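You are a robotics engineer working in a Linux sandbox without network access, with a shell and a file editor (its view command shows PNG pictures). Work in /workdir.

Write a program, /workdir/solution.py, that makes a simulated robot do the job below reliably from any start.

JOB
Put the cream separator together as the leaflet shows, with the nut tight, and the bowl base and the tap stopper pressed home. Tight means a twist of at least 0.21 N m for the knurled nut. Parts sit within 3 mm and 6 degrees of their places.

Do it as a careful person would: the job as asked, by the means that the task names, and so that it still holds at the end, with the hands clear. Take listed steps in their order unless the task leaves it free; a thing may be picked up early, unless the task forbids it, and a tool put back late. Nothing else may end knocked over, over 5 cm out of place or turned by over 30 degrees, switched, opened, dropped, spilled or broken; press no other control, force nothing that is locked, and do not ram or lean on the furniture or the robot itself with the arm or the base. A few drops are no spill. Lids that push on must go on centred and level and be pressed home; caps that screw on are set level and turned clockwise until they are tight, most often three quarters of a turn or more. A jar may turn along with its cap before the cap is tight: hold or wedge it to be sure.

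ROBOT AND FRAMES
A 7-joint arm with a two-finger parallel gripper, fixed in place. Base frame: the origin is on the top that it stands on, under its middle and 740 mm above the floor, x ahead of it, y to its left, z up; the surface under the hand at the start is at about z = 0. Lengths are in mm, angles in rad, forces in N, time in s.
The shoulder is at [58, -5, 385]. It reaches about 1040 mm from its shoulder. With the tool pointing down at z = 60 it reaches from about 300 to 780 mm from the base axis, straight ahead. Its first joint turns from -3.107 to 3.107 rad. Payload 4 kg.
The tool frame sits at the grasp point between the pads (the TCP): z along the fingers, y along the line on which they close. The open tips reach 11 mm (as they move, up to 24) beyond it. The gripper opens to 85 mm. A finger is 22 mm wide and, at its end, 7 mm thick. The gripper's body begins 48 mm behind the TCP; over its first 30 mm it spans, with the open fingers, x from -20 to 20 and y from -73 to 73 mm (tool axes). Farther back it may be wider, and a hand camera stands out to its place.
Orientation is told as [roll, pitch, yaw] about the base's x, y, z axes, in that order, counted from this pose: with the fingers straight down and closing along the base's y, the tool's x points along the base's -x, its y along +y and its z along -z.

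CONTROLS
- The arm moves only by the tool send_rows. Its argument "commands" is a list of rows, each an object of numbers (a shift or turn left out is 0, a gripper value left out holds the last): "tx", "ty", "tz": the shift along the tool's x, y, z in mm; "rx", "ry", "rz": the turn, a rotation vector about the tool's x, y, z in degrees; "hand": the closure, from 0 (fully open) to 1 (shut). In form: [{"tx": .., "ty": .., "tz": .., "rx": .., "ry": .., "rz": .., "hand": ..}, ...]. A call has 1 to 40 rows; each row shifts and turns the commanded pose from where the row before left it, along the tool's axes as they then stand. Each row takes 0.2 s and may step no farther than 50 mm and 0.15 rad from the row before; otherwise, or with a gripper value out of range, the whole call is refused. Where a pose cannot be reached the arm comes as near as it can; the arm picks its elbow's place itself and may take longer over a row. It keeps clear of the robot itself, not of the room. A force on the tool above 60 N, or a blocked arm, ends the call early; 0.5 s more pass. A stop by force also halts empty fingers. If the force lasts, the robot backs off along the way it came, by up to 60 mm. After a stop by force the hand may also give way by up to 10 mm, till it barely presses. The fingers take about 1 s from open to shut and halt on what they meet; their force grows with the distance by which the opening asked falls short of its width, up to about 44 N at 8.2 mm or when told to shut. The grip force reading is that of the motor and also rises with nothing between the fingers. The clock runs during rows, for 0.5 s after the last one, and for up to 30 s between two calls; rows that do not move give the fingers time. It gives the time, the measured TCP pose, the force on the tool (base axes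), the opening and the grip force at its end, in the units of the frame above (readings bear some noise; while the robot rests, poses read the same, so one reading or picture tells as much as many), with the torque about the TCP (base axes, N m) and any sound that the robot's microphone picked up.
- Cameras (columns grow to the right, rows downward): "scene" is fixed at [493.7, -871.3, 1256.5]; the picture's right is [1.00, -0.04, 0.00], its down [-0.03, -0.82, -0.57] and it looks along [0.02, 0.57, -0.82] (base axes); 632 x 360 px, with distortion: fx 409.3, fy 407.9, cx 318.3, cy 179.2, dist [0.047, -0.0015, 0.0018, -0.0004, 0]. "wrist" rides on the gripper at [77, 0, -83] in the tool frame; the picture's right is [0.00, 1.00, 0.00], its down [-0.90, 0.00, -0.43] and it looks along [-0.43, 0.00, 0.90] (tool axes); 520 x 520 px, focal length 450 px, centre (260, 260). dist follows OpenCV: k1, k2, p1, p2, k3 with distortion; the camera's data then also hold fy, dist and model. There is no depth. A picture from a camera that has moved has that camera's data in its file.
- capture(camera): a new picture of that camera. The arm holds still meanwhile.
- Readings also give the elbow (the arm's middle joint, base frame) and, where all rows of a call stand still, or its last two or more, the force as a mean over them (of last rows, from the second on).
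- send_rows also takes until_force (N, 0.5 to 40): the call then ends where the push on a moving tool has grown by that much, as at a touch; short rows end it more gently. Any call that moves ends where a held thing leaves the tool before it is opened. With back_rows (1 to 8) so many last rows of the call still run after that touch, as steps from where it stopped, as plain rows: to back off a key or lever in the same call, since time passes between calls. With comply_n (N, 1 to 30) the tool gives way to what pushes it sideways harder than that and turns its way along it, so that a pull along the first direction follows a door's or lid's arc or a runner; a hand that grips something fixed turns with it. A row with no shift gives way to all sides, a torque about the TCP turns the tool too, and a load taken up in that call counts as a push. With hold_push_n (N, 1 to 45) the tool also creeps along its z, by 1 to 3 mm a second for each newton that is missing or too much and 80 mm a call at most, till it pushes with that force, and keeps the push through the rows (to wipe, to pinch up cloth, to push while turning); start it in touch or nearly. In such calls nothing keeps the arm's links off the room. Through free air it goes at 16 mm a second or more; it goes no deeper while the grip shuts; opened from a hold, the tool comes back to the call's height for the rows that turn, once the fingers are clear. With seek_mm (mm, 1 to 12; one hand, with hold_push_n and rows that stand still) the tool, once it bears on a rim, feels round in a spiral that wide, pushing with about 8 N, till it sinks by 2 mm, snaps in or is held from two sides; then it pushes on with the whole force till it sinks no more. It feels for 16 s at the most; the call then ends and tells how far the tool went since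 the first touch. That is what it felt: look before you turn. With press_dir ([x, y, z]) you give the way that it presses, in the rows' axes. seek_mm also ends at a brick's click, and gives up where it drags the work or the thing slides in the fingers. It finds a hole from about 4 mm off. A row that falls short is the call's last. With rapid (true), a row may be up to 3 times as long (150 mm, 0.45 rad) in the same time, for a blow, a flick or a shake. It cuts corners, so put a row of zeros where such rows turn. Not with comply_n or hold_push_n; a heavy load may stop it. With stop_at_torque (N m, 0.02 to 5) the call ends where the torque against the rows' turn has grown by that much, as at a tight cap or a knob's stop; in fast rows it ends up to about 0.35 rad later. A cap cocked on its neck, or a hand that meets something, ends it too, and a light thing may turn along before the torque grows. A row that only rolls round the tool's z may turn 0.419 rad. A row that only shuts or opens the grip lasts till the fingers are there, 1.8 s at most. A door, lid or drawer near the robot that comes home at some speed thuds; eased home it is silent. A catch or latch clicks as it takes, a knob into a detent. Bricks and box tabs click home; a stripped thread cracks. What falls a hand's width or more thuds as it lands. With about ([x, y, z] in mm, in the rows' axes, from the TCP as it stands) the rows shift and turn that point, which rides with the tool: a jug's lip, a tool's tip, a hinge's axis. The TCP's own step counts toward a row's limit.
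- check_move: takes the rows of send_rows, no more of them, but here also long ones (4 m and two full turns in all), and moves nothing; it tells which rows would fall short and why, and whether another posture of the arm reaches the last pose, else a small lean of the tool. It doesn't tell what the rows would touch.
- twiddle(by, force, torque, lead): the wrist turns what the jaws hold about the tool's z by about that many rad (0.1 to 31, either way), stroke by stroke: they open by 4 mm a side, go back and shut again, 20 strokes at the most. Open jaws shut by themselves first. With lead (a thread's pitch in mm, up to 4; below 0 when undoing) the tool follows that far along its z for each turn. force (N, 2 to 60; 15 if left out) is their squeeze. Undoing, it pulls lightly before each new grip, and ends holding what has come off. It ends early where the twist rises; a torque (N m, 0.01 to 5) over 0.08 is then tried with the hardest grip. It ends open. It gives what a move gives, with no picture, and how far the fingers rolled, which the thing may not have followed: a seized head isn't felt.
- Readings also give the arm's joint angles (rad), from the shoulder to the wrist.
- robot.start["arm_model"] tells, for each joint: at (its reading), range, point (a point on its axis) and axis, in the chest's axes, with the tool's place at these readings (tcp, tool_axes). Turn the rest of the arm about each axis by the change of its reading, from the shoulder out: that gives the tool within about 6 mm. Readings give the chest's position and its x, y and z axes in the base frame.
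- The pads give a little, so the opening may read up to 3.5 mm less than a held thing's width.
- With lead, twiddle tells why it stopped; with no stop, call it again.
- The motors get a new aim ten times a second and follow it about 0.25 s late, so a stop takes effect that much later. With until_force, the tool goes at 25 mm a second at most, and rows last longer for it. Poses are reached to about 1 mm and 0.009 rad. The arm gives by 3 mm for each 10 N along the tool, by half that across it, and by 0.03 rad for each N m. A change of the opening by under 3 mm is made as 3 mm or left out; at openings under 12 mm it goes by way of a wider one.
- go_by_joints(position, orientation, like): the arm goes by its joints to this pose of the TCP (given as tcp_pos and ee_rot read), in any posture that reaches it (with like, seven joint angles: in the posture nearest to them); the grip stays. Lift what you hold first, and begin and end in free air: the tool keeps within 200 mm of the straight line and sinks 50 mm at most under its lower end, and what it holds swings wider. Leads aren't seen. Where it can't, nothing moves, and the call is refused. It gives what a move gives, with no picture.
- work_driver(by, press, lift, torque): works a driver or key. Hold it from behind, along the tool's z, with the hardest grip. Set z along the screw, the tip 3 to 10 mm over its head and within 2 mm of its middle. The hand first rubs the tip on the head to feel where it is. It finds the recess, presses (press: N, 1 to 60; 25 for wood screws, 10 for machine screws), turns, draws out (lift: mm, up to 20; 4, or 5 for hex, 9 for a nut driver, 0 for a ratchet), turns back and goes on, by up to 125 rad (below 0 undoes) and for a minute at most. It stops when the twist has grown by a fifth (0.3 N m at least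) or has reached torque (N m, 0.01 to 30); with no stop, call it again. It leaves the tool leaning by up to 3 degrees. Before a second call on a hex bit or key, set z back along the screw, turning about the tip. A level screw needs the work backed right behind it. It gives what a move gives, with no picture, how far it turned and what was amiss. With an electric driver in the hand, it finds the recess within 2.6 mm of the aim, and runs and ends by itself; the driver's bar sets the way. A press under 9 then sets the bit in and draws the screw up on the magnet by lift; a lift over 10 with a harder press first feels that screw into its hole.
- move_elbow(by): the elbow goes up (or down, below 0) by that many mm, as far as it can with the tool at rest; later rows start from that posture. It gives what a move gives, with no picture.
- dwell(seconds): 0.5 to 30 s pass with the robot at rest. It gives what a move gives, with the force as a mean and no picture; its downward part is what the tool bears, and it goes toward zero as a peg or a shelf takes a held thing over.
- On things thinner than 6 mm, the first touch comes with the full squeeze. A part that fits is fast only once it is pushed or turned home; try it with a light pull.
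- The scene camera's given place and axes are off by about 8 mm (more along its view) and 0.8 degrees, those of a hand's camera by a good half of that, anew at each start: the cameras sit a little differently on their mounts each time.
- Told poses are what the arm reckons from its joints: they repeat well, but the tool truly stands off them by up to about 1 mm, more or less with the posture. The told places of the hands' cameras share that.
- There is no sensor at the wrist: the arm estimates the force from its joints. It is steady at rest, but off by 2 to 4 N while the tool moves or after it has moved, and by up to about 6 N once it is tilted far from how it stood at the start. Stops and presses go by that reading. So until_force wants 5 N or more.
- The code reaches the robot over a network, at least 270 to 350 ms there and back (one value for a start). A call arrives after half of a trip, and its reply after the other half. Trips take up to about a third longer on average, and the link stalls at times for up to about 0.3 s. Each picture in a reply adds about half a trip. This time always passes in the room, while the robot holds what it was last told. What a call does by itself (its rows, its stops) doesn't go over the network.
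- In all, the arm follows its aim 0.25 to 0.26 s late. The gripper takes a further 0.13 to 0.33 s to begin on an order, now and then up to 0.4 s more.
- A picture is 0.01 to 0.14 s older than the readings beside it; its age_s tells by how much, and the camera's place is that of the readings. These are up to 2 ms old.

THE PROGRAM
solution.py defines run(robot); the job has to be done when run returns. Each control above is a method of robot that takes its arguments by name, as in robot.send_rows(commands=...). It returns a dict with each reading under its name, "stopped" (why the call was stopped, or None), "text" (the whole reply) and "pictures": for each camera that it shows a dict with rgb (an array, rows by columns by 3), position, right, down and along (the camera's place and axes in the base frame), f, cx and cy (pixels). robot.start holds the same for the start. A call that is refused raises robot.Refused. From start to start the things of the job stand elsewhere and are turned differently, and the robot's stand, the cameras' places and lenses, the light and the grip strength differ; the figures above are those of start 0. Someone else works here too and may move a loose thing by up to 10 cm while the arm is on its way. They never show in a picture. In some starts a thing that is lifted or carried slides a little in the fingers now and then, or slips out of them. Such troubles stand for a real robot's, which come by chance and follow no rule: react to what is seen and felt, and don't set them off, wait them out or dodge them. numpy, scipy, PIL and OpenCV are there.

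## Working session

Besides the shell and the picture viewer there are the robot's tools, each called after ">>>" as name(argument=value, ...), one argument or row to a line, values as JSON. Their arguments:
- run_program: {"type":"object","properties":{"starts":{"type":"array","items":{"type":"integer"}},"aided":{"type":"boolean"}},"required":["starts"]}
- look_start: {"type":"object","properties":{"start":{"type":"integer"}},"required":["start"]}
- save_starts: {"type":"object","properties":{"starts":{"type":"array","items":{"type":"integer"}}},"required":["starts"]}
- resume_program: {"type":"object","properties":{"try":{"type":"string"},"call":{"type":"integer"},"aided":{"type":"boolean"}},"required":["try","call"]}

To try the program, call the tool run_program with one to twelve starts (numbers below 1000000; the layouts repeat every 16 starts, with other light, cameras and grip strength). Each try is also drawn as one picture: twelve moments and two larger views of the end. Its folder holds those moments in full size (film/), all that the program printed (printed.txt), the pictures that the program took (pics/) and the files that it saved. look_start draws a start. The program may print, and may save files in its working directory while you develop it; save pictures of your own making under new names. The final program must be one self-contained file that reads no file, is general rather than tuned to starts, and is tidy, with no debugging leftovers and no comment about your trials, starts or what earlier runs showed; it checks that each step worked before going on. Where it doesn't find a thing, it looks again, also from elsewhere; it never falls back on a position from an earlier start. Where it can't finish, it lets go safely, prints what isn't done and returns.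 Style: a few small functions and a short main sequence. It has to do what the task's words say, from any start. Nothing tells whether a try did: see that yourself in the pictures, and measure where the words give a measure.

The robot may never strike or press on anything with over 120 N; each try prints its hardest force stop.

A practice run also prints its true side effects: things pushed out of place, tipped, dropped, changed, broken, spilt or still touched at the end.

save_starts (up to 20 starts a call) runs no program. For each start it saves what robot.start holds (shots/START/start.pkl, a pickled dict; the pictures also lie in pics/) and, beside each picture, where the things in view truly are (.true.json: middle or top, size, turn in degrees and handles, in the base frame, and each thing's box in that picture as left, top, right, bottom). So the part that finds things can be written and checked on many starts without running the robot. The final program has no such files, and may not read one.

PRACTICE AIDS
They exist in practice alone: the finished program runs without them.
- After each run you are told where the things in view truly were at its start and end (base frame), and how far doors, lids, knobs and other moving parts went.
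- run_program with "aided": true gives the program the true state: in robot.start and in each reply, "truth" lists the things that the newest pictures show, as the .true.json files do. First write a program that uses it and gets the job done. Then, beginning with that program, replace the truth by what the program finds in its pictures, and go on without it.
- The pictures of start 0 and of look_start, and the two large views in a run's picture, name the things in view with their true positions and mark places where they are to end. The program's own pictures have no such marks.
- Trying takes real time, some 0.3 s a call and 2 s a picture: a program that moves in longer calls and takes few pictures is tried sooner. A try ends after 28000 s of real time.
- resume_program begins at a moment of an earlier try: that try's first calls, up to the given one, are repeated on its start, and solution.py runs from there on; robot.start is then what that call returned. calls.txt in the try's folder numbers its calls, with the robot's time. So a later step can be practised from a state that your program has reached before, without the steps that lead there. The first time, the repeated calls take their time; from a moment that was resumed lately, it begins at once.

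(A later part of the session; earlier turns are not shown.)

```bash
cd /workdir; cat src/a_parts.py src/b_arm.py
```

```text
"""Puts the cream separator together, finding each part with the hand's camera.

Lengths are in mm and angles in rad. A pose is a point and a matrix of axes, in the base frame.
"""
from contextlib import suppress
from dataclasses import dataclass, replace
from functools import cached_property

import cv2
import numpy as np
from scipy.optimize import least_squares
from scipy.spatial.transform import Rotation


class Trouble(Exception):
    """A step went wrong."""


# Geometry

UP = np.array([0.0, 0.0, 1.0])
UPRIGHT = np.eye(3)


def turn(vector):
    return Rotation.from_rotvec(vector).as_matrix()


def turn_of(matrix):
    return Rotation.from_matrix(matrix).as_rotvec()


def wrap(angle):
    return (angle + np.pi) % (2 * np.pi) - np.pi


def level(angle):
    return np.stack([np.cos(angle), np.sin(angle), 0 * angle], -1)


def angle_of(vector):
    return np.arctan2(vector[1], vector[0])


def apart(points, other):
    """Distance as seen from above."""
    return np.linalg.norm((points - other)[..., :2], axis=-1)


def at_height(point, z):
    return np.array([point[0], point[1], z], float)


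def lattice(xs, ys, zs):
    return np.stack(np.meshgrid(xs, ys, zs, indexing="ij"), -1).reshape(-1, 3).astype(float)


def span(half, step):
    return np.arange(-half, half + step / 2, step)


def circle(radius, z, count):
    return level(np.arange(count) * 2 * np.pi / count) * radius + UP * z


def balls(points, radius):
    return np.column_stack([points, np.full(len(points), radius)])


# The parts

@dataclass(eq=False)
class Part:
    """A round part: its shape and colour, where it belongs and how it is held."""

    name: str
    outline: list                # (radius, height) of the upper side, from the axis outward
    edges: tuple                 # the corners of the outline that show as circles
    paint: tuple                 # (radius, height) of a band in the part's colour
    tint: tuple                  # that colour as log(red / green), log(blue / green), and its slack
    seat: float = 0              # height of the foot in the machine
    width: float = 0             # the gripper's opening on it
    hold: tuple = (0, 0)         # (radius, height) of the top of what is pinched
    bite: float = 0              # how far the fingers reach below that
    leans: tuple = (0, 0.15, 0.3, 0.45, 0.6, -0.15, -0.3)
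    rests: tuple = (0, 8)        # heights at which its foot may stand while it is loose
    lowest: float = 0            # the hand has no room to take its foot lower than this
    tube: float = None           # where its tube points, counted from the housing's label
    sides: tuple = ()            # the corners from which a wall that shows in profile runs
    least: float = 0.5           # the share of its edges that has to show for it to count as seen

    @property
    def radius(self):
        return max(r for r, _ in self.outline)

    @property
    def height(self):
        return max(z for _, z in self.outline)

    @cached_property
    def rims(self):
        """Points on the circular edges, and the tangents there."""
        points = np.vstack([circle(r, z, int(20 + 1.5 * r)) for r, z in (self.outline[i] for i in self.edges)])
        return points, level(angle_of(points.T) + np.pi / 2)

    @cached_property
    def section(self):
        """The inside of the outline, in cells of a quarter mm."""
        corners = [(self.outline[0][0], 0), *self.outline, (self.outline[-1][0], 0)]
        filled = cv2.fillPoly(np.zeros((400, 400), np.uint8), [np.int32(np.array(corners) * 4)], 1)
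        return cv2.erode(filled, np.ones((5, 5)), borderValue=0) > 0

    @cached_property
    def body(self):
        """Balls (x, y, z, radius) that cover the part."""
        line = np.vstack([np.linspace(a, b, int(np.hypot(*np.subtract(a, b)) / 7) + 2)[1:]
                          for a, b in zip(self.outline, self.outline[1:])])
        skin = balls(np.vstack([circle(r, z, int(r) + 3) for r, z in line]), 0)
        return skin if self.tube is None else np.r_[skin, balls(lattice(range(60, 113, 4), [0], [12, 23]), 7)]


GREY = (0.03, -0.13, 0.22)
HOUSING = Part("housing", [(3, 65), (5, 63), (5, 53), (14, 53), (14, 50), (53.5, 50), (53.5, 78), (57, 78),
                           (60, 8), (70, 8), (70, 0)], (3, 6, 7, 9), (35, 50), (0.5, -0.15, 0.35))
BASE = Part("bowl base", [(4.75, 92), (7, 89), (7, 12), (28, 12), (30, 10), (30, 8), (39, 8), (39, 0)],
            (0, 3, 6), (20, 12), GREY, seat=54, width=14, hold=(0, 90), bite=28, sides=(1,))
RING = Part("sealing ring", [(31, 0), (31, 4), (37, 4), (37, 0)], (1, 2), (34, 4), (0.06, -0.17, 0.3),
            seat=61, width=5, hold=(34, 4), bite=6, leans=(0.85,), rests=(18, 0, 8), lowest=71)
DISTRIBUTOR = Part("milk distributor", [(7.25, 55), (9, 55), (9, 17.5), (30, 5.5), (30, 0)], (0, 1, 3),
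                   (20, 11), (0.25, -1.0, 0.4), seat=66.4, width=20.5, hold=(0, 55), bite=20)
DISC = Part("bowl disc", [(11.25, 14), (16, 14), (30, 2), (30, 0)], (0, 1, 2), (23, 8), GREY,
            seat=74.4, width=58.5, hold=(0, 2), bite=5, leans=(0,), rests=(20, 0, 8), lowest=84)
TOP_DISC = replace(DISC, name="top disc", outline=[(11.25, 22), (16, 22), (16, 14), (30, 2), (30, 0)],
                   edges=(0, 1, 3), seat=102.3)
UPTURNED_DISC = replace(DISC, name="upturned disc", outline=[(11.25, 2), (16, 2), (30, 14), (30, 12)],
                        hold=(0, 14), bite=11, leans=(1.0,), rests=(0, 8, 16))
DISCS = [DISC, TOP_DISC, UPTURNED_DISC]
HOOD = Part("bowl hood", [(7.4, 68), (21, 68), (21, 56.5), (36, 42), (36, 0)], (0, 1, 3), (15, 68), GREY,
            seat=65.4, width=42, hold=(0, 68), bite=11)
NUT = Part("knurled nut", [(7.5, 11), (14.2, 11), (14.2, 0)], (0, 1), (11, 11), (0.15, -0.6, 0.66),
           seat=143.3, width=29.5, hold=(0, 11), bite=8.5)
MILK_SPOUT = Part("milk spout", [(41, 10), (53, 10), (53, 41.5), (57, 41.5), (57, 7)], (0, 2, 3), (47, 10),
                  (-0.3, 0.2, 0.25), seat=71, width=5, hold=(55, 41.5), bite=20, tube=np.radians(-60))
CREAM_SPOUT = Part("cream spout", [(33.5, 10.5), (53, 10.5), (53, 45), (57, 45), (57, 7)], (0, 2, 3), (44, 10.5),
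                   (0.14, -0.75, 0.35), seat=105.5, width=5, hold=(55, 45), bite=22, tube=np.radians(75))
CHAMBER = Part("float chamber", [(0, 10), (26.5, 10), (26.5, 18), (29.5, 18), (29.5, 10), (53, 10), (53, 37),
                                 (57, 37), (57, 7)], (2, 3, 6, 7), (41, 10), GREY,
               seat=143, width=5, hold=(55, 37), bite=19)
FLOAT = Part("float", [(0, 23), (6.3, 23), (6.3, 11), (25, 11), (25, 0)], (1, 3), (17, 11), (0.5, -0.55, 0.35),
             seat=153, width=13.5, hold=(0, 23), bite=10.5)
TANK = Part("milk tank", [(8, 28), (12, 28), (12, 10), (54, 10), (77, 38), (77, 73), (80, 73), (80, 38)],
            (0, 1, 3, 5, 6), (35, 10), GREY, seat=173, width=5, hold=(78.5, 73), bite=25)
STOPPER = Part("tap stopper", [(0, 80), (9, 80), (11, 78), (11, 66), (5.8, 63), (5.8, 4), (4, 0)], (2, 3, 6),
               (0, 72), GREY, seat=183.5, width=21.7, hold=(0, 72), bite=9, sides=(2, 4),
               leans=(-0.2, -0.3), least=0.3)
STOPPER_HOLDS = [replace(STOPPER, leans=(0, 0.2, -0.2), width=width, hold=(0, z), bite=bite)
                 for width, z, bite in ((21.7, 72, 9), (11.6, 50, 5), (11.6, 38, 5), (11.6, 26, 5))]

LEAFLET_ORDER = [BASE, RING, DISTRIBUTOR, *[DISC] * 7, TOP_DISC, HOOD, NUT, MILK_SPOUT, CREAM_SPOUT,
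                 CHAMBER, FLOAT, TANK, STOPPER]
DISC_PITCH = 3.95
NUT_TIGHT_SEAT = 133.5


@dataclass(eq=False)
class Thing:
    """A part at a pose. Its z runs up its axis from the foot, and its x along its tube."""

    part: Part
    foot: np.ndarray
    axes: np.ndarray

    def place(self, points):
        return self.foot + points @ self.axes.T

    def moved(self, shift, spin=UPRIGHT, about=None):
        about = self.foot if about is None else about
        return Thing(self.part, about + shift + spin @ (self.foot - about), spin @ self.axes)

    def stood_up(self):
        return Thing(self.part, self.foot, Rotation.align_vectors(UP, self.axes[:, 2])[0].as_matrix() @ self.axes)

    def relative_to(self, pose):
        return Thing(self.part, (self.foot - pose[0]) @ pose[1], pose[1].T @ self.axes)

    def carried_to(self, pose):
        return Thing(self.part, pose[0] + pose[1] @ self.foot, pose[1] @ self.axes)

    @property
    def lies(self):
        return self.axes[2, 2] < 0.5

    @property
    def is_flat(self):
        """Its rim lies so close to the ground that the finger tips have to touch that."""
        return self.foot[2] < 12 and self.part.bite > self.part.hold[1]

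    @property
    def body(self):
        return balls(self.place(self.part.body[:, :3]), self.part.body[:, 3])

    @property
    def grip_point(self):
        return self.place(UP * self.part.hold[1])


# The arm

FLIP = np.diag([1.0, -1.0, -1.0])
SHOULDER = np.array([58.0, 0.0, 385.0])
UPPER_ARM, FOREARM, HAND = 421.0, 314.0, 309.5
HOME = np.array([520.0, 0.0, 380.0])
HOME_JOINTS = [0, 0.3, 0, 1.6, 0, 1.25, 0]
CAMERA_AT = np.array([77.0, 0.0, -83.0])
CAMERA_ALONG = np.array([-0.43, 0.0, 0.9])


def bearing(point):
    return angle_of(point - SHOULDER)


def tool_axes(heading, lean=0.0, roll=0.0):
    """The camera's side faces the heading; the fingers lean toward it."""
    return Rotation.from_euler("ZYX", [heading, -lean, roll]).as_matrix() @ FLIP


def tool_angles(axes):
    (xx, _, _), (yx, _, _), (zx, zy, zz) = axes @ FLIP
    return np.array([np.arctan2(yx, xx), np.arcsin(np.clip(zx, -1, 1)), np.arctan2(zy, zz)])


def tip_reach(opening):
    """How far the finger tips stand beyond the TCP."""
    return np.sqrt(57.5**2 - (opening / 2 - 5.5) ** 2) - 33


def strain(point, axes):
    """How awkward a pose is for the arm with its elbow up; infinite where it is out of reach."""
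    wrist = point - HAND * axes[:, 2] - SHOULDER
    stretch, out = np.linalg.norm(wrist), level(angle_of(wrist))
    swing = wrap(tool_angles(axes)[0] - bearing(point))
    if not 255 < stretch < 722 or abs(swing) > 2.7 or apart(wrist, 0) < 150:
        return np.inf
    bend = np.arccos((stretch**2 + FOREARM**2 - UPPER_ARM**2) / (2 * stretch * FOREARM))
    pitch = np.arcsin(wrist[2] / stretch) - bend
    forearm = out * np.cos(pitch) + UP * np.sin(pitch)
    hinge = np.cross(forearm, axes[:, 2])
    hinge = hinge * np.sign(hinge @ np.cross(UP, out) + 0.5 * np.linalg.norm(hinge))
    flex, roll = np.arccos(forearm @ axes[:, 2]), np.arctan2(hinge @ axes[:, 0], -hinge @ axes[:, 1])
    if flex > 1.9 or abs(roll) > 2.75:
        return np.inf
    return (0.1 * swing**2 + max(0, abs(roll) - 2.3) * 3 + max(0, flex - 1.5) * 2
            + max(0, stretch - 680) / 20 + max(0, 300 - stretch) / 30)


def between(start, end, step, swing=0.0):
    """Poses on the straight way to the end. The hand turns the way round that its last joint allows."""
    first, last = tool_angles(start[1]), tool_angles(end[1])
    first[0] = bearing(start[0]) + swing + wrap(first[0] - bearing(start[0]) - swing)
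    last[0] = bearing(end[0]) + wrap(last[0] - bearing(end[0]))
    count = int(max(np.linalg.norm(end[0] - start[0]), np.abs(last - first).sum() * step / 0.14) / step) + 1
    return [(start[0] + u * (end[0] - start[0]), tool_axes(*first + u * (last - first)))
            for u in np.arange(1, count + 1) / count]


def viewpoint(target, distance, swing, leans):
    """The first pose in reach from which the camera has the target in its clear field."""
    for lean in leans:
        axes = tool_axes(bearing(target) + swing, lean)
        point = target - axes @ (CAMERA_AT + distance * (CAMERA_ALONG + [0.1, 0, 0]))
        if strain(point, axes) < 3:
            return point, axes
    return None


class Arm:
    def __init__(self, robot):
        self.robot, self.sounds = robot, ""
        self.note(robot.start)
        self.aim, self.asked, self.load = self.pose, self.opening, None

    def note(self, reply):
        self.reply, self.opening = reply, reply["gripper_width"]
        self.point = np.array(reply["tcp_pos"], float)
        self.axes = Rotation.from_euler("xyz", reply["ee_rot"]).as_matrix() @ np.diag([-1.0, 1.0, -1.0])
        self.pose = self.point, self.axes
        self.sounds += str(reply.get("heard") or "")
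        return reply

    def send(self, point, axes=None, step=40, **options):
        """Heads straight for a pose, and tells whether the arm got there."""
        axes = self.aim[1] if axes is None else axes
        poses = [self.aim, *between(self.aim, (point, axes), step, self.reply["joint angles"][6] / 2)]
        names = "tx", "ty", "tz", "rx", "ry", "rz"
        rows = [dict(zip(names, np.r_[a.T @ (q - p), np.degrees(turn_of(a.T @ b))].tolist()))
                for (p, a), (q, b) in zip(poses, poses[1:])]
        for i in range(0, len(rows), 40):
            if self.note(self.robot.send_rows(commands=rows[i:i + 40], **options))["stopped"]:
                break
        off, askew = self.point - point, turn_of(self.axes @ axes.T)
        there = np.linalg.norm(off) < 2.5 and np.linalg.norm(askew) < 0.025 and not self.reply["stopped"]
        share = 0.25 if there else 1
        self.aim = point + share * off, turn(share * askew) @ axes
        if self.load is not None and self.opening < self.load - 3:
            self.load = None
            raise Trouble("it slipped out of the fingers")
        return there

    def move(self, point, axes=None, step=40):
        axes = self.aim[1] if axes is None else axes
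        if not any(self.send(point, axes, step) for _ in range(3)):
            raise Trouble("the arm did not get where it was sent")

    def rise(self, z):
        if z > self.point[2] + 2:
            self.move(at_height(self.aim[0], z), step=20)

    def clear_off(self):
        """Takes the hand well up and to the middle, and brings the elbow back over the arm."""
        self.send(at_height(self.aim[0], max(self.point[2], HOME[2])), step=20)
        self.send(HOME, tool_axes(0))
        if self.is_wound:
            with suppress(self.robot.Refused):
                self.note(self.robot.go_by_joints(position=HOME.tolist(), orientation=[0, 0, np.pi], like=HOME_JOINTS))
                self.aim = self.pose

    @property
    def is_wound(self):
        """The elbow has drifted aside, where the first joint runs out of its range."""
        return abs(self.reply["joint angles"][2]) > 1.2

    def grip(self, opening):
        opening = np.clip(opening, 0, 85)
        self.load = None
        if opening != self.asked:
            self.note(self.robot.send_rows(commands=[{"hand": float(1 - opening / 85)}]))
            self.asked = opening

    def roll(self, swing, sink=0.0, **options):
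        """Rolls the upright hand to a heading counted from its bearing, and then sinks it a little."""
        angle = float(np.degrees(wrap(tool_angles(self.axes)[0] - bearing(self.point)) - swing))
        count = int(abs(angle) / 23) + 1
        self.note(self.robot.send_rows(commands=[{"rz": angle / count}] * count + [{"tz": sink}], **options))
        self.aim = self.pose
        return not self.reply["stopped"]

    def twiddle(self, **options):
        self.note(self.robot.twiddle(**options))
        self.aim, self.asked = self.pose, None
        return self.reply
```

```bash
cd /workdir; cat src/c_vision.py
```

```text
# Seeing

def finger_blocks(opening):
    """Corners of four blocks that cover the fingers and their links, in the tool frame."""
    inner, tip = opening / 2 - 1, tip_reach(opening)
    pad = np.r_[lattice([-12, 12], [inner, inner + 11], [tip + 1]), lattice([-12, 12], [inner, inner + 17], [tip - 40])]
    link = np.r_[lattice([-14, 16], [inner, inner + 28], [tip - 36]), lattice([-19, 19], [inner, 73], [-55])]
    return [block * [1, side, 1] for block in (pad, link) for side in (1, -1)]


def sample(image, pixels):
    flat = pixels.reshape(-1, 2).astype(np.float32)
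    rows = np.pad(flat, ((0, 1000 - len(flat) % 1000), (0, 0))).reshape(-1, 1000, 2)
    values = cv2.remap(image, rows, None, cv2.INTER_LINEAR).reshape(-1, *image.shape[2:])
    return values[:len(flat)].reshape(pixels.shape[:-1] + image.shape[2:])


class View:
    """A picture of the hand's camera, and where it was taken."""

    def __init__(self, picture, pose, opening, mount):
        axes = np.column_stack([picture[name] for name in ("right", "down", "along")])
        self.told = np.array(picture["position"], float), Rotation.from_matrix(axes).as_matrix()
        self.focal, self.middle = picture["f"], np.array([picture["cx"], picture["cy"]]) - 0.5
        self.remount(mount)
        rgb = cv2.GaussianBlur(picture["rgb"].astype(np.float32), (0, 0), 0.8)
        dx, dy = cv2.Sobel(rgb, -1, 1, 0) / 8, cv2.Sobel(rgb, -1, 0, 1) / 8
        self.logs = np.log(rgb + 2)
        self.slopes = np.dstack([(dx * dx - dy * dy).sum(2), 2 * (dx * dy).sum(2), (dx * dx + dy * dy).sum(2)])
        self.clear = np.ones(rgb.shape[:2], np.float32)
        for block in finger_blocks(opening):
            hull = cv2.convexHull(self.pixels(pose[0] + block @ pose[1].T).astype(np.int32))
            cv2.fillConvexPoly(self.clear, hull, 0)

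    def remount(self, mount):
        """Takes in how the camera sits off its told place: a shift and a turn."""
        at, axes = self.told
        self.at, self.axes = at + axes @ mount[:3], axes @ turn(mount[3:])

    def pixels(self, points):
        local = (points - self.at) @ self.axes
        return local[..., :2] * self.focal / np.maximum(local[..., 2:], 5) + self.middle

    def shows(self, points):
        return sample(self.clear, self.pixels(points)) > 0.99

    def trace(self, points, tangents):
        """The pixels of points on a line, and the line's normals there."""
        pixels = self.pixels(points)
        along = self.pixels(points + tangents) - pixels
        return pixels, along[..., ::-1] * [1, -1] / (np.linalg.norm(along, axis=-1, keepdims=True) + 1e-9)

    def contrast(self, pixels, normals):
        """The squared slopes across and along a line: their difference and their sum."""
        a, b, total = np.moveaxis(sample(self.slopes, pixels), -1, 0)
        x, y = np.moveaxis(normals, -1, 0)
        return a * (x * x - y * y) + 2 * b * x * y, total

    def support(self, points, tangents):
        """For each row of points, the share that lies on edges of the picture."""
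        pixels, normals = self.trace(points, tangents)
        across, total = self.contrast(pixels, normals)
        clear = sample(self.clear, pixels)
        return (clear * (across / (total + 12)).clip(0) ** 3).mean(-1) / (clear.mean(-1) + 0.15)


def colours_at(views, points, facing=UP):
    """The mean log colour of points in the views that show them, and zero where none does."""
    total, count = 0, 1e-6
    for view in views:
        rays = view.at - points
        shown = view.shows(points) & ((rays * facing).sum(-1) > 0.2 * np.linalg.norm(rays, axis=-1))
        total, count = total + shown[..., None] * sample(view.logs, view.pixels(points)), count + shown
    return total / count[..., None]


def off_tint(part, logs):
    red, blue, slack = part.tint
    return np.hypot(logs[..., 0] - logs[..., 1] - red, logs[..., 2] - logs[..., 1] - blue) / slack


def visible_edges(thing, view):
    """Points and tangents, in the thing's frame, of the edges that the view should show."""
    part, eye = thing.part, (view.at - thing.foot) @ thing.axes
    points, tangents = part.rims
    for i in part.sides:
        (radius, top), (_, bottom) = part.outline[i:i + 2]
        around = angle_of(eye) + np.array([1, -1]) * np.arccos(min(1, radius / apart(eye, 0)))
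        walls = (level(around) * radius + np.arange(bottom + 1, top, 2)[:, None, None] * UP).reshape(-1, 3)
        points, tangents = np.r_[points, walls], np.r_[tangents, 0 * walls + UP]
    rays = (eye - points) / np.linalg.norm(eye - points, axis=1, keepdims=True)
    paths = points + np.arange(2, 100, 2)[:, None, None] * rays
    rows, columns = (np.clip(4 * value, 0, 399).astype(int) for value in (paths[..., 2], apart(paths, 0)))
    shown = ~part.section[rows, columns].any(0) & view.shows(thing.place(points))
    return points[shown], tangents[shown]


def match(thing, view, reach):
    """Pairs the thing's edges with the picture's edges within reach pixels of them."""
    points, tangents = visible_edges(thing, view)
    pixels, normals = view.trace(thing.place(points), tangents @ thing.axes.T)
    steps = span(reach + 1, 0.5)
    across, total = view.contrast(pixels[:, None] + steps[:, None] * normals[:, None], normals[:, None])
    slope = np.sqrt(across.clip(0))
    peak = (slope >= np.roll(slope, 1, 1)) & (slope >= np.roll(slope, -1, 1)) & (abs(steps) <= reach)
    merit = (peak & (across > 0.8 * total + 2)) * slope / (slope + 5) / (1 + (steps / reach) ** 2)
    weights = (slope**4 + 1e-9) * (abs(steps - steps[merit.argmax(1), None]) < 1.1)
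    found = pixels + normals * (weights @ steps / weights.sum(1))[:, None]
    good = merit.max(1) > 0
    return view, points[good], found[good], normals[good], len(points)


def misses(thing, matches):
    return np.concatenate([((view.pixels(thing.place(points)) - found) * normals).sum(1)
                           for view, points, found, normals, _ in matches])


def solve(errors, spread):
    """Robust least squares, over changes that are expected to stay within the spread."""
    def residuals(x):
        error = errors(x * spread)
        return np.r_[0.5 * np.sign(error) * np.sqrt(np.log1p((error / 0.6) ** 2)), x]
    return least_squares(residuals, np.zeros(len(spread)), method="lm", max_nfev=200).x * spread


@dataclass
class Fit:
    """A pose, with the number of its edge points that the pictures show and that they should show."""

    thing: Thing
    found: int
    due: int

    @property
    def quality(self):
        return self.found / (self.due + 10)

    @property
    def merit(self):
        return self.found - 0.25 * self.due


def fit(thing, views, lift, tilt):
    """Refines a pose whose height and tilt are that unsure."""
    level_thing = thing.stood_up().axes @ thing.axes.T

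    def changed(x):
        return thing.moved(x[:3], turn([x[3], x[4], 0] @ level_thing), thing.grip_point)
    x = np.zeros(5)
    for reach in (4, 2.5, 1.5):
        matches = [match(changed(x), view, reach) for view in views]
        x = solve(lambda x: misses(changed(x), matches), np.array([4, 4, lift, tilt, tilt]))
    return Fit(changed(x), (abs(misses(changed(x), matches)) < 1).sum(), sum(m[-1] for m in matches))


def slide(thing, views, shifts):
    """Moves the thing by the shift that suits the views best, and tells how well it does."""
    scores = -0.003 * np.linalg.norm(shifts, axis=1)
    for view in views:
        points, tangents = (array[::len(array) // 120 + 1] for array in visible_edges(thing, view))
        if len(points) > 20:
            scores += view.support(shifts[:, None] + thing.place(points), tangents @ thing.axes.T) / len(views)
    return thing.moved(shifts[scores.argmax()]), scores.max()


def locate(guesses, views, shifts, lift, tilt):
    """Tries each guess at each shift and refines the best. The first guess has the benefit of the doubt."""
    first, *others = (slide(thing, views, shifts) for thing in guesses)
    others = sorted(others, key=lambda result: -result[1])[:5]
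    first, *others = (fit(thing, views, lift, tilt) for thing, _ in (first, *others))
    return max([first, *others], key=lambda result: result.merit + 0.05 * first.due * (result is first))


def likeness(part, views, feet):
    """For each foot, how well the views agree in colour and edges with the part standing there."""
    found, seen = np.zeros(len(feet)), np.full(len(feet), 0.3)
    points, tangents = (array[::len(array) // 60 + 1] for array in part.rims)
    for view in views:
        inside = np.flatnonzero(view.shows(feet + UP * part.height))
        seen[inside] += 1
        for some in np.array_split(inside, len(inside) // 10000 + 1):
            band = view.pixels(feet[some, None] + circle(*part.paint, 8))
            clear = sample(view.clear, band)
            some = some[(clear * (off_tint(part, sample(view.logs, band)) < 1)).sum(1) > 0.6 * clear.sum(1)]
            found[some] += view.support(feet[some, None] + points, tangents)
    return found / seen


def aligned_to_tube(thing, views, half):
    """Turns a spout about its axis, by up to half, to where the views show its tube."""
    if thing.part.tube is None:
        return thing
    angles = span(half, 0.01)
    strips = lattice(range(66, 103, 6), [-10, -4, 0, 4, 10], [23.5])
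    logs = colours_at(views, thing.place(np.array([strips @ turn(UP * a).T for a in angles])))
    hue = np.array(thing.part.tint[:2]) / np.hypot(*thing.part.tint[:2])
    depth = np.where(logs[..., 1] > 0, (logs[..., ::2] - logs[..., 1:2]) @ hue, np.nan).reshape(len(angles), -1, 5)
    ridge = (depth[..., 1:4].mean(-1) - depth[..., ::4].max(-1)).clip(-0.2, 0.4)
    score = np.convolve(np.nan_to_num(ridge).mean(1), np.hanning(9) / 4, "same")
    return thing if score.max() < 0.07 else thing.moved(0, turn(thing.axes[:, 2] * angles[score.argmax()]))


def calibrate(views, housing):
    """Works out together where the housing stands and how the camera sits on its mount."""
    matches = []
    for view in views:
        if view.shows(housing.place(HOUSING.rims[0])).mean() > 0.6:
            seen = locate([housing], [view], lattice(span(20, 1), span(20, 1), [-6, 0, 6]), 6, 0.01)
            if seen.quality > 0.5:
                matches.append(match(seen.thing, view, 1.5))
    if len(matches) < 4:
        raise Trouble("the housing did not show clearly")

    def errors(x):
        for view in views:
            view.remount(x[3:])
        return misses(housing.moved(x[:3]), matches)
    x = solve(errors, np.array([20, 20, 1.5, 5, 5, 5, 0.01, 0.01, 0.01]))
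    errors(x)
    return housing.moved(x[:3]), x[3:]


def find_front(views, foot):
    """The way that the housing's label faces, midway between two of its screws."""
    angles = np.radians(np.arange(360.0))
    out = level(angles)
    wall, flange = (colours_at(views, foot + out * r + UP * z, out)[:, 1] for r, z in ((59, 35), (65, 10)))
    label = np.where(wall > 0, wall - np.median(wall[wall > 0]), 0).clip(0, 0.6)
    beside = np.array([np.roll(flange, 4), np.roll(flange, -4)])
    screw = (flange - beside.max(0)).clip(0, 0.5) * (beside.min(0) > 0)
    score = sum(np.roll(label, k) for k in range(-35, 36)) + 5 * sum(np.roll(screw, k) for k in range(45, 360, 90))
    return angles[score.argmax()]


def find_leaflet(views, housing):
    """Balls that cover the leaflet, which leans back from a long pale edge behind the housing."""
    strip = lattice(np.arange(-340, -70, 5), span(480, 10), [0])
    best = 0.1, None, None
    for skew in span(0.24, 0.03):
        frame = housing.moved(0, turn(UP * skew))
        behind, before = (colours_at(views, frame.place(strip + [d, 0, 0])) for d in (-5, 5))
        step = (behind - before)[:, 0].clip(-0.3, 0.3) * (behind[:, 0] * before[:, 0] > 0)
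        score = cv2.blur(step.reshape(-1, 97), (41, 1), borderType=cv2.BORDER_CONSTANT).ravel()
        best = max(best, (score.max(), frame, strip[score.argmax()]), key=lambda option: option[0])
    _, frame, middle = best
    if frame is None:
        return np.zeros((0, 4))
    sheet = lattice([-8], span(220, 11), range(0, 280, 11))
    return balls(frame.place(middle + sheet - np.outer(sheet[:, 2], [0.48, 0, 0])), 10)


def find_rack(things):
    """The draining board's long axis, and balls that cover it, from the discs and the ring on it."""
    discs = np.array([t.foot for t in things if t.part in (DISC, TOP_DISC) and t.foot[2] > 15])
    rings = [t.foot for t in things if t.part is RING]
    if len(discs) < 6 or not rings:
        raise Trouble("the draining board was not found")
    middle = at_height(discs.mean(0), 0)
    frame = turn(UP * angle_of(np.linalg.svd(discs - discs.mean(0))[2][0]))
    frame = frame * np.append(np.sign(((rings[0] - middle) @ frame)[:2]), 1)
    board = balls(lattice(range(-156, 235, 6), span(74, 6.15), [7]), 1)
    pegs = balls(np.r_[lattice(range(-117, 118, 78), [-38, 38], [9, 18]), lattice([195], [-46], [9, 18])], 14)
    rails = balls(lattice(range(156, 235, 4), [17, 49], [15]), 3)
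    cover = np.r_[board, pegs, rails]
    return angle_of(frame[:, 0]), balls(middle + cover[:, :3] @ frame.T, cover[:, 3])


def lying_stopper(head, heading, slope=0.08):
    """The stopper on its side, with its head resting on the table."""
    axes = turn(UP * heading) @ turn([0, np.pi / 2 - slope, 0])
    return Thing(STOPPER, at_height(head, 11) - STOPPER.hold[1] * axes[:, 2], axes)


def find_stopper(views, feet):
    """The stopper, which lies on its side as a dark shape on a lighter ground."""
    shade = colours_at(views, feet + UP * 12)[:, 1]
    heads = feet[(shade > 0) & (shade < np.median(shade[shade > 0]) - 0.45)] + UP * 12
    inside = np.r_[lattice([0], [-6, 6], [0]), lattice([-60, -45, -30, -15, 0], [0], [0])]
    outside = np.r_[lattice([-55, -38, -20], [-12, 12], [0]), lattice([0], [-17, 17], [0]), [[15, 0, 0]]]
    best = 0.25, None
    for angle in np.radians(range(0, 360, 6)) if len(heads) else ():
        spin = turn(UP * angle)
        dark, light = (colours_at(views, heads[:, None] + p @ spin.T)[..., 1] for p in (inside, outside))
        score = np.sort(light)[:, 1:5].mean(1) - np.sort(np.where(dark > 0, dark, 9))[:, -3:].mean(1)
        best = max(best, (score.max(), lying_stopper(heads[score.argmax()], angle)), key=lambda option: option[0])
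    return [] if best[1] is None else [best[1]]


def find_standing(forms, count, views, feet):
    """The things, up to a count, that fit best as one of these forms standing at one of the feet."""
    fits = []
    for part, z in ((part, z) for part in forms for z in part.rests):
        scores = likeness(part, views, feet + UP * z)
        for _ in range(count + 1):
            if scores.max() > 0.2:
                foot = feet[scores.argmax()]
                fits.append(fit(Thing(part, foot + UP * z, UPRIGHT), views, 0.1, 1e-4))
                scores[apart(feet, foot) < part.radius] = 0
    things = []
    for seen in sorted(fits, key=lambda seen: -seen.quality):
        part, foot = seen.thing.part, seen.thing.foot
        if seen.quality > part.least and all(apart(foot, other.foot) > part.radius for other in things):
            things.append(aligned_to_tube(seen.thing, views, 3.3))
    return things[:count]


def find_things(views, parts, housing, socket=None):
    """Finds the parts round the housing, the large ones first. The ring's socket is shaped like the nut."""
    feet = housing.place(lattice(np.arange(-270, 320, 2.5), span(620, 2.5), [0])) * [1, 1, 0]
    feet = feet[(apart(feet, SHOULDER) > 160) & (apart(feet, housing.foot) > 75)]
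    kinds = [DISC if part is TOP_DISC else part for part in parts]
    things = []
    for part in sorted(dict.fromkeys(kinds), key=lambda part: -part.radius * (part is not RING)):
        if part is STOPPER:
            things += find_stopper(views, feet[::2])
            continue
        spots = feet[apart(feet, socket) > 20] if part is NUT and socket is not None else feet
        for thing in find_standing([part, UPTURNED_DISC] if part is DISC else [part], kinds.count(part), views, spots):
            things.append(thing)
            feet = feet[apart(feet, thing.foot) > part.radius + 5]
    discs = [thing for thing in things if thing.part is DISC]
    if discs and TOP_DISC in parts:
        max(discs, key=lambda disc: collar(disc, views)).part = TOP_DISC
    return things


def collar(disc, views):
    """How much better a disc fits as the top disc than as a plain one."""
    top, plain = (fit(replace(disc, part=part), views, 0.1, 1e-4).quality for part in (TOP_DISC, DISC))
    return top - plain
```

```bash
cd /workdir; head -c 29000 src/d_job.py
```

```text
class Eye:
    """Takes the hand's camera to where it can see, and measures what it shows."""

    HOUSING_VIEWS = [(0, 0, 170), (-1.1, 0.4, 230), (-2.2, 0, 150), (0, -0.3, 250), (1.1, 0.4, 170), (2.2, 0, 230)]
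    TABLE_SPOTS = lattice([-90, 170], [-410, -140, 140, 410], [0])[[0, 4, 5, 1, 2, 6, 7, 3]]

    def __init__(self, robot, arm):
        self.robot, self.arm, self.mount = robot, arm, np.zeros(6)

    def look(self):
        picture = self.robot.capture(camera="wrist")["pictures"]["wrist"]
        return View(picture, self.arm.pose, self.arm.opening, self.mount)

    def look_down_on(self, target):
        if self.arm.is_wound:
            self.arm.clear_off()
        self.arm.send(*viewpoint(target, 450, 0, (0.3, 0.15, 0.45, 0, 0.6, -0.2, 0.75, -0.4)) or self.arm.aim)
        return self.look()

    def look_twice(self):
        """Two views side by side, which tell depth."""
        point, axes = self.arm.aim
        views = []
        for side in (-45, 45):
            self.arm.send(point + side * axes[:, 1], axes)
            views.append(self.look())
        return views

    def find_housing(self):
        """Sweeps the table for the housing, and looks at it from all sides."""
        for angle in (0, 0.7, -0.7, 1.4, -1.4, 2.1, -2.1, 0.35, -0.35, 1.05, -1.05):
            target = at_height(SHOULDER + 480 * level(angle), 0)
            feet = target + lattice(span(280, 2), span(280, 2), [0])
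            scores = likeness(HOUSING, [self.look_down_on(target)], feet)
            if scores.max() > 0.22:
                foot = feet[scores.argmax()]
                return self.look_at_housing(foot), foot
        raise Trouble("the housing was not found")

    def look_at_housing(self, foot):
        views = []
        for swing, lean, z in self.HOUSING_VIEWS:
            self.arm.send(at_height(foot, z), tool_axes(bearing(foot) + swing, lean))
            views.append(self.look())
        self.arm.rise(330)
        return views + [self.look_down_on(foot + aside) for aside in circle(160, 0, 5)]

    def measure_housing(self, views, foot):
        housing, self.mount = calibrate(views, Thing(HOUSING, foot, UPRIGHT))
        return housing.moved(0, turn(UP * find_front(views, housing.foot)))

    def look_around(self, housing, attempt):
        """Views of the whole table, from other places at each attempt."""
        return [self.look_down_on(spot + 60 * min(attempt, 1) * level(2.4 * attempt))
                for spot in housing.place(self.TABLE_SPOTS)]

    def sight(self, thing):
        """Looks at a loose thing, which should be about where it was."""
        views = [self.look()]
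        guesses = [thing, *(replace(thing, part=part) for part in DISCS if thing.part in DISCS)]
        seen = locate(guesses, views, lattice(span(14, 1), span(14, 1), [0]), 0.1, 0.01 if thing.lies else 1e-4)
        if seen.quality < thing.part.least or seen.thing.part is not thing.part:
            raise Trouble("it is not where it was")
        return aligned_to_tube(seen.thing, views, 0.4)

    def sight_lying(self, stopper):
        """Looks at the stopper, whose head or tip may lie on the draining board."""
        guesses = [lying_stopper(stopper.grip_point, angle_of(stopper.axes[:, 2]) + aside, slope)
                   for aside in sorted(span(0.18, 0.06), key=abs) for slope in (0.08, -0.05)]
        seen = locate(guesses, self.look_twice(), lattice(span(16, 1), span(16, 1), [0, 8]), 0.3, 0.03)
        if seen.quality < STOPPER.least:
            raise Trouble("it is not where it was")
        return seen.thing

    def sight_held(self, thing):
        """Looks how a thing sits between the fingers, where it may have slid or tipped."""
        views, (point, axes) = [self.look()], self.arm.pose
        kept = locate([thing], views, lattice(span(4, 0.5), span(4, 0.5), [0]), 0.1, 0.01 if thing.part.sides else 1e-3)
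        guesses = [thing.moved(0, turn(axes[:, 1] * a), point + axes[:, 2] * 15) for a in sorted(span(0.3, 0.05), key=abs)]
        slid = locate(guesses, views, lattice(span(8, 1), [-1, 0, 1], np.arange(-6, 13, 1.5)) @ axes.T, 2, 0.01)
        seen = slid if slid.merit > kept.merit + 0.15 * kept.due else kept
        return aligned_to_tube(seen.thing if seen.quality > 0.4 else thing, views, 0.4)

    def sight_seated(self, seat):
        """Looks how a part sits in the machine. Gives None where it is not there."""
        views = self.look_twice()
        guesses = [seat.moved(0, turn(tilt)) for tilt in (0 * UP, *circle(0.08, 0, 6))]
        seen = locate(guesses, views, lattice(span(10, 1), span(10, 1), np.arange(-4, 13, 2)), 2, 0.02)
        there = seen.quality > seat.part.least and seen.thing.foot[2] > seat.foot[2] - 2.5
        return aligned_to_tube(seen.thing, views, 1.5) if there else None


# Planning

SPARE_OPENING = 11
PARTS_TOP = 95


def hand_boxes(opening):
    """Lower and upper corners of boxes that cover one half of the hand, in the tool frame."""
    inner, tip = opening / 2, tip_reach(opening)
    return np.array([[(-11, inner, tip - 14), (11, inner + 9, tip)],
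                     [(-11, inner, tip - 38), (11, inner + 14, tip - 14)],
                     [(-18, inner, tip - 52), (18, inner + 26, tip - 38)],
                     [(-20, -73, -78), (20, 73, -48)],
                     [(-45, -50, -320), (45, 50, -78)],
                     [(58, -20, -105), (97, 20, -66)],
                     [(-68, -48, -170), (84, 48, -112)]])


def crowding(pose, width, obstacles):
    """Grows as the hand, opened round that width, comes close to the obstacles, which are balls."""
    local = (obstacles[:, :3] - pose[0]) @ pose[1]
    near = (abs(local[:, :2]) < 125).all(1) & (local[:, 2] < 55)
    local, radii = local[near], obstacles[near, 3]
    local[:, 1] = abs(local[:, 1])
    low, high = hand_boxes(width + SPARE_OPENING).transpose(1, 0, 2)[:, :, None]
    outside = np.maximum(low - local, local - high)
    gaps = (np.linalg.norm(outside.clip(0), axis=-1) + outside.max(-1).clip(None, 0)).min(0) - radii
    return np.exp(-gaps.clip(-3) / 2.5).sum() * 0.5


def pinch(thing, heading, lean, side):
    """The hand's pose that has the pinched surface in the middle of what the pads cover."""
    part, axes, top = thing.part, tool_axes(heading, lean), thing.grip_point
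    bite = min(part.bite, top[2] - 1)
    cos, tan = np.cos(lean), max(abs(np.tan(lean)), 1e-6)
    middle = (min(22 * cos, bite / tan) - bite * tan) / 2 - 11 * cos
    tips = top + side * part.hold[0] * axes[:, 1] - np.sign(lean) * middle * level(heading)
    return tips + UP * (11 * cos * tan - bite) - axes[:, 2] * tip_reach(part.width), axes


def squared(held, side):
    """A thing, given in the tool frame, as the closing pads centre and align it."""
    axis, top = held.axes[:, 2], held.grip_point
    shift = np.array([0, -side * held.part.hold[0] - top[1], 0])
    return held.moved(shift, turn(np.cross(axis, axis * [1, 0, 1])), top)


def carrying(held, goal):
    """The hand's pose that brings a thing, given in the tool frame, to the goal."""
    axes = goal.axes @ held.axes.T
    return goal.foot - axes @ held.foot, axes


def hang(held, *poses):
    """How high the TCP has to pass over things, with this thing in the fingers."""
    points = np.r_[held.body[:, :3], lattice([97], [0], [-66, -105])]
    return max(25, *(-(points @ axes[2]).min() for _, axes in poses)) + 20


@dataclass
class Plan:
    cost: float
    thing: Thing = None
    grasp: tuple = None    # heading, lean and side
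    goal: Thing = None


class Bench:
    """What stands on the table, and the ways for the hand among it."""

    def __init__(self, housing, loose, views):
        self.housing, self.loose, self.stack = housing, loose, [housing]
        self.rack_heading, self.rack = find_rack(loose)
        self.leaflet = find_leaflet(views, housing)
        self.socket = self.nearest(RING).foot
        self.spots = [thing.foot for thing in loose if thing.part.radius > 29 and thing.foot[2] < 1]
        self.random = np.random.default_rng(0)

    def nearest(self, part):
        things = [t for t in self.loose if t.part is part or t.part is UPTURNED_DISC and part in DISCS]
        return min(things, key=lambda thing: apart(thing.foot, self.housing.foot), default=None)

    def free_spots(self, thing):
        """Places on the table that other parts have left."""
        others = self.cover(thing)
        return [spot for spot in self.spots if apart(others[:, :3], spot).min() > 45] or [thing.foot]

    def seat(self, part):
        z = part.seat + DISC_PITCH * (part is DISC) * sum(thing.part is DISC for thing in self.stack)
        centre = self.stack[-1].foot if part in (FLOAT, STOPPER) else self.housing.foot
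        return Thing(part, at_height(centre, self.housing.foot[2] + z), turn(UP * (part.tube or 0)) @ self.housing.axes)

    def seats(self, thing):
        """The poses in the machine that will do for the thing."""
        seat = self.seat(thing.part)
        if thing.part.tube is not None:
            return [seat]
        return [replace(seat, axes=turn(UP * a) @ thing.stood_up().axes) for a in np.radians(range(0, 360, 15))]

    def is_seated(self, thing, slack):
        seat = self.seat(thing.part)
        askew = turn_of(thing.axes @ seat.axes.T)
        return apart(thing.foot, seat.foot) < slack and thing.foot[2] < seat.foot[2] + 2.8 and abs(askew).max() < 0.09

    def ceiling(self, point):
        """The height of what may stand under the hand at this point."""
        top = max(PARTS_TOP, *(thing.foot[2] + thing.part.height for thing in self.stack))
        return top if apart(point, self.housing.foot) < 260 else PARTS_TOP

    def route(self, start, end, clearance):
        """Poses from above the start to above the end that keep the TCP that far over everything."""
        poses = [(at_height(p, max(p[2], self.ceiling(p) + clearance)), axes) for p, axes in (start, end)]
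        for point, axes in between(*sorted(poses, key=lambda pose: pose[0][2]), 20):
            if self.ceiling(point) + clearance > point[2] + 1:
                return [poses[0], (at_height(point, self.ceiling(point) + clearance), axes), poses[1]]
        return poses

    def passable(self, start, end, clearance):
        route = self.route(start, end, clearance)
        poses = [pose for a, b in zip(route, route[1:]) for pose in [a, *between(a, b, 100)]]
        return all(strain(*pose) < np.inf and crowding(pose, 60, self.leaflet) < 3 for pose in poses)

    def cover(self, thing):
        """Balls over all but the thing's own bowl. What juts out of the machine bars the way down, too."""
        machine = np.vstack([part.body for part in self.stack])
        jutting = machine[apart(machine[:, :3], self.housing.foot) > 72]
        below = np.vstack([jutting - [0, 0, drop, 0] for drop in range(35, 240, 35)])
        others = [other.body for other in self.loose if apart(other.foot, thing.foot) > 1]
        return np.vstack([self.rack, self.leaflet, machine, below, thing.body[thing.body[:, 3] > 0], *others])

    def grasps(self, thing):
        racked = thing.part is RING and not thing.is_flat
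        headings = self.rack_heading + np.radians(range(0, 360, 180 if racked else 15))
        if thing.lies:
            headings = angle_of(thing.axes[:, 2]) + np.array([0] if thing.part is STOPPER else [0, np.pi])
        sides = (1, -1) if thing.part.hold[0] else (1,)
        return [(heading, lean, side) for heading in headings for lean in thing.part.leans for side in sides]

    def picks(self, thing, obstacles, variety):
        for grasp in self.grasps(thing):
            pose = pinch(thing, *grasp)
            cost = strain(*pose) + 2 * abs(grasp[1]) + variety * self.random.random()
            if cost < np.inf:
                yield Plan(cost + crowding(pose, thing.part.width, obstacles), thing, grasp)

    def plan(self, thing, goals_for, variety=0):
        """The easiest way to pinch the thing and to bring it to one of the goals that suit the hold."""
        best, obstacles = Plan(np.inf), self.cover(thing)
        for pick in sorted(self.picks(thing, obstacles, variety), key=lambda pick: pick.cost)[:80]:
            start = pinch(thing, *pick.grasp)
            held = thing.relative_to(start)
            for goal in goals_for(held):
                end = carrying(held, goal)
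                cost = pick.cost + strain(*end)
                if cost < best.cost:
                    cost += crowding(end, thing.part.width, obstacles)
                if cost < best.cost and self.passable(start, end, hang(held, start, end)):
                    best = replace(pick, cost=cost, goal=goal)
        return best

    def plan_seating(self, thing, variety=0):
        seats = self.seats(thing)
        return self.plan(thing, lambda held: seats, variety)

    def plan_laying_out(self, stopper):
        """A way to lay the stopper where the hand can easily take it by its head and stand it up."""
        places = [lying_stopper(spot + 30 * level(heading), heading)
                  for spot in self.free_spots(stopper) for heading in bearing(spot) + span(0.8, 0.8)]
        costs = [self.plan_seating(place).cost for place in places]
        places = [place for place, cost in zip(places, costs) if cost <= min(costs) + 2]
        plans = [self.plan(replace(stopper, part=hold), lambda held: places) for hold in STOPPER_HOLDS]
        return min(plans, key=lambda plan: plan.cost)

    def plan_turning_over(self, disc, variety):
        """A way to tip a disc past its edge, just over the table, so that it settles the right way up."""
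        ends = [(at_height(spot, 62), tool_axes(heading, -1.0))
                for spot in self.free_spots(disc) for heading in span(3, 0.25)]
        return self.plan(disc, lambda held: [held.carried_to(end) for end in ends], variety)


# The job

class Job:
    def __init__(self, robot):
        self.robot, self.arm = robot, Arm(robot)
        self.eye = Eye(robot, self.arm)
        self.todo = list(LEAFLET_ORDER)
        self.bench = self.held = self.origin = None

    def take_stock(self):
        """Finds the housing, and around it the parts and what else stands in the way."""
        self.let_go()
        close, foot = self.eye.find_housing()
        housing, around = self.eye.measure_housing(close, foot), []
        for attempt in range(3):
            around += self.eye.look_around(housing, attempt)
            housing = self.eye.measure_housing(close + around, housing.foot)
            loose = find_things(around, self.todo, housing)
            if len(loose) == len(self.todo):
                break
        self.bench = Bench(housing, loose, around)

    def search(self, part, attempt):
        """Looks over the whole table anew."""
        self.let_go()
        bench = self.bench
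        bench.loose = find_things(self.eye.look_around(bench.housing, attempt), self.todo, bench.housing, bench.socket)
        thing = bench.nearest(part)
        if thing is None:
            raise Trouble("it was not found")
        return thing

    def travel(self, point, axes, clearance=45, step=40):
        above, *onward = self.bench.route(self.arm.aim, (point, axes), clearance)
        self.arm.rise(above[0][2])
        for pose in onward:
            self.arm.move(*pose, step)

    def reach_for(self, plan):
        """Brings the open fingers round the thing, and tells where it is."""
        arm, (heading, lean, side) = self.arm, plan.grasp
        point, axes = pinch(plan.thing, *plan.grasp)
        self.travel(point + UP * 60, axes)
        arm.grip(plan.thing.part.width + SPARE_OPENING)
        thing = self.eye.sight(plan.thing)
        point, axes = pinch(thing, heading + turn_of(thing.axes @ plan.thing.axes.T)[2], lean, side)
        arm.move(at_height(point, arm.aim[0][2]), axes)
        free = arm.send(point - UP * 12 * thing.is_flat, step=10, until_force=8)
        if arm.point[2] > point[2] + 4:
            raise Trouble("the fingers met something on their way down")
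        if not free and not thing.is_flat:
            arm.move(arm.aim[0] + UP * 1.5)
        return thing

    def pick(self, plan):
        if plan.thing is None:
            raise Trouble("it is out of reach")
        arm, part = self.arm, plan.thing.part
        self.origin = self.reach_for(plan)
        arm.grip(part.width - 9)
        if abs(arm.opening - part.width) > 3:
            raise Trouble("the fingers missed it")
        self.held, arm.load = squared(self.origin.relative_to(arm.pose), plan.grasp[2]), arm.opening
        self.bench.loose = [thing for thing in self.bench.loose if apart(thing.foot, plan.thing.foot) > 1]
        arm.move(arm.aim[0] + UP * 25, step=8)

    def put(self, goal):
        """Carries the held thing to the goal, lowers it till it bears there, and lets go."""
        arm, end = self.arm, carrying(self.held, goal)
        self.travel(*end, hang(self.held, arm.pose, end), step=30)
        above = arm.point[2]
        for nudge in (0 * UP, 0 * UP, *circle(2, 0, 5)):
            self.held = self.eye.sight_held(self.held.carried_to(arm.pose)).relative_to(arm.pose)
            if self.lower(goal.moved(nudge)):
                arm.grip(self.held.part.width + SPARE_OPENING - 1)
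                arm.rise(arm.point[2] + 45)
                return
            arm.rise(above)
        raise Trouble("it would not go down in its place")

    def lower(self, goal):
        arm, (point, axes) = self.arm, carrying(self.held, goal)
        arm.move(point + UP * (self.held.carried_to(arm.aim).foot[2] - goal.foot[2]), axes)
        miss = at_height(goal.foot - self.held.carried_to(arm.pose).foot, 0)
        if np.linalg.norm(miss) > 0.7:
            arm.move(arm.aim[0] + miss, axes)
            point = at_height(arm.aim[0], point[2])
        arm.send(point - UP * 5, step=10, until_force=7)
        drop = max(goal.part.lowest - goal.foot[2], 0) if goal.foot[2] > 40 else 4
        return arm.point[2] < point[2] + drop + 4

    def let_go(self):
        """Puts back what the hand still holds, and takes the open hand well up."""
        try:
            if self.arm.load is not None:
                self.put(self.origin)
        except Trouble as trouble:
            print(f"{self.origin.part.name}: {trouble}")
        self.arm.grip(self.arm.opening + SPARE_OPENING)
        self.arm.clear_off()
        self.arm.grip(85)

    def study(self, thing):
        """Takes a close look at a thing that lies on its side."""
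        self.travel(*viewpoint(thing.place(UP * 45), 230, 0, (0.3, 0, 0.6, -0.3)) or self.arm.aim)
        return self.eye.sight_lying(thing)

    def make_ready(self, thing, variety):
        """Turns over or lays out a thing that cannot go straight to its seat. Gives the plan from there."""
        bench = self.bench
        if thing.part is UPTURNED_DISC:
            self.carry(bench.plan_turning_over(thing, variety))
            thing = self.search(self.todo[0], variety)
        if thing.lies:
            bench.loose = [other for other in bench.loose if other is not thing]
            thing = self.study(thing)
        plan = bench.plan_seating(thing, variety)
        if thing.lies and plan.cost > 6:
            plan = bench.plan_laying_out(thing)
            self.carry(plan)
            plan = bench.plan_seating(self.study(plan.goal), variety)
        return plan

    def carry(self, plan):
        self.pick(plan)
        self.put(plan.goal)

    def inspect(self, seat):
        """Looks for a part on its seat, if need be from a second side."""
        part = seat.part
        target, distance, swing = seat.foot + UP * part.height, 150 + 1.4 * part.radius, 0
        if part.tube is not None:
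            target, distance = target + 30 * seat.axes[:, 0], 270
            swing = np.clip(wrap(angle_of(seat.axes[:, 0]) - bearing(target)), -2.2, 2.2)
        for aside in (0, 1 if swing < 0 else -1):
            try:
                self.travel(*viewpoint(target, distance, swing + aside, (0, 0.2, 0.4)) or self.arm.aim)
            except Trouble:
                self.arm.clear_off()
            seen = self.eye.sight_seated(seat)
            if seen:
                return seen
        return None

    def seat(self, part):
        """Brings a part onto its seat. Till it is seen there, it is sought and taken anew."""
        self.arm.sounds = ""
        thing = self.bench.nearest(part)
        for attempt in range(7):
            try:
                if self.arm.is_wound:
                    self.arm.clear_off()
                self.carry(self.make_ready(thing or self.search(part, attempt), attempt))
            except Trouble as trouble:
                print(f"{part.name}: {trouble}")
                self.let_go()
            thing = self.inspect(self.bench.seat(part))
            if thing and self.bench.is_seated(thing, slack=2 + 0.15 * attempt):
                self.bench.stack.append(thing)
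                return thing
        raise Trouble(f"the {part.name} could not be put in")

    def press_home(self, thing):
        """Pushes on the top of a part with shut fingers till it snaps in."""
        arm, top = self.arm, thing.place(UP * thing.part.height) + UP * tip_reach(0)
        self.travel(top + UP * 20, tool_axes(bearing(top)))
        arm.grip(0)
        for _ in range(3):
            arm.move(top + UP * 8)
            arm.send(top - UP * 25, step=5, until_force=40)
            if "snap" in arm.sounds:
                return
        raise Trouble(f"the {thing.part.name} did not snap in")

    def spin_down(self, nut):
        """Runs the loose nut down its thread in long, light strokes till it begins to bear."""
        arm, (point, axes) = self.arm, pinch(nut, bearing(nut.foot) + 2.2, 0, 1)
        self.travel(point + UP * 20, axes)
        arm.grip(NUT.width + SPARE_OPENING)
        arm.send(point, step=10, until_force=8)
        for _ in range(int(nut.foot[2] - NUT_TIGHT_SEAT)):
            arm.grip(NUT.width - 4.5)
            free = arm.roll(-2.2, stop_at_torque=0.25)
            arm.grip(NUT.width + SPARE_OPENING)
            arm.roll(2.2, sink=1.0 * free)
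            if not free:
                break

    def tighten(self, nut):
        """Screws the nut down till the twist rises, and sees that it has come down onto the hood."""
        tight = replace(nut, foot=self.bench.housing.foot + UP * NUT_TIGHT_SEAT)
        for _ in range(5):
            self.spin_down(nut)
            reply = self.arm.twiddle(by=8, force=20, torque=0.4, lead=1.5)
            nut = self.inspect(tight) or nut
            if "torque asked for" in reply["text"] and nut.foot[2] < tight.foot[2] + 2:
                return
        raise Trouble("the nut did not screw down tight")


def run(robot):
    job = Job(robot)
    try:
        job.take_stock()
        for part in LEAFLET_ORDER:
            thing = job.seat(part)
            if part in (BASE, STOPPER):
                job.press_home(thing)
            if part is NUT:
                job.tighten(thing)
            job.todo.remove(part)
    except (Trouble, robot.Refused) as trouble:
        print(f"Stopped: {trouble}. Not done: {', '.join(part.name for part in job.todo)}.")
    with suppress(Trouble, robot.Refused):
        job.let_go()
```

```bash
cd /workdir; tail -c +29001 src/d_job.py
```

```text
(no output)
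```

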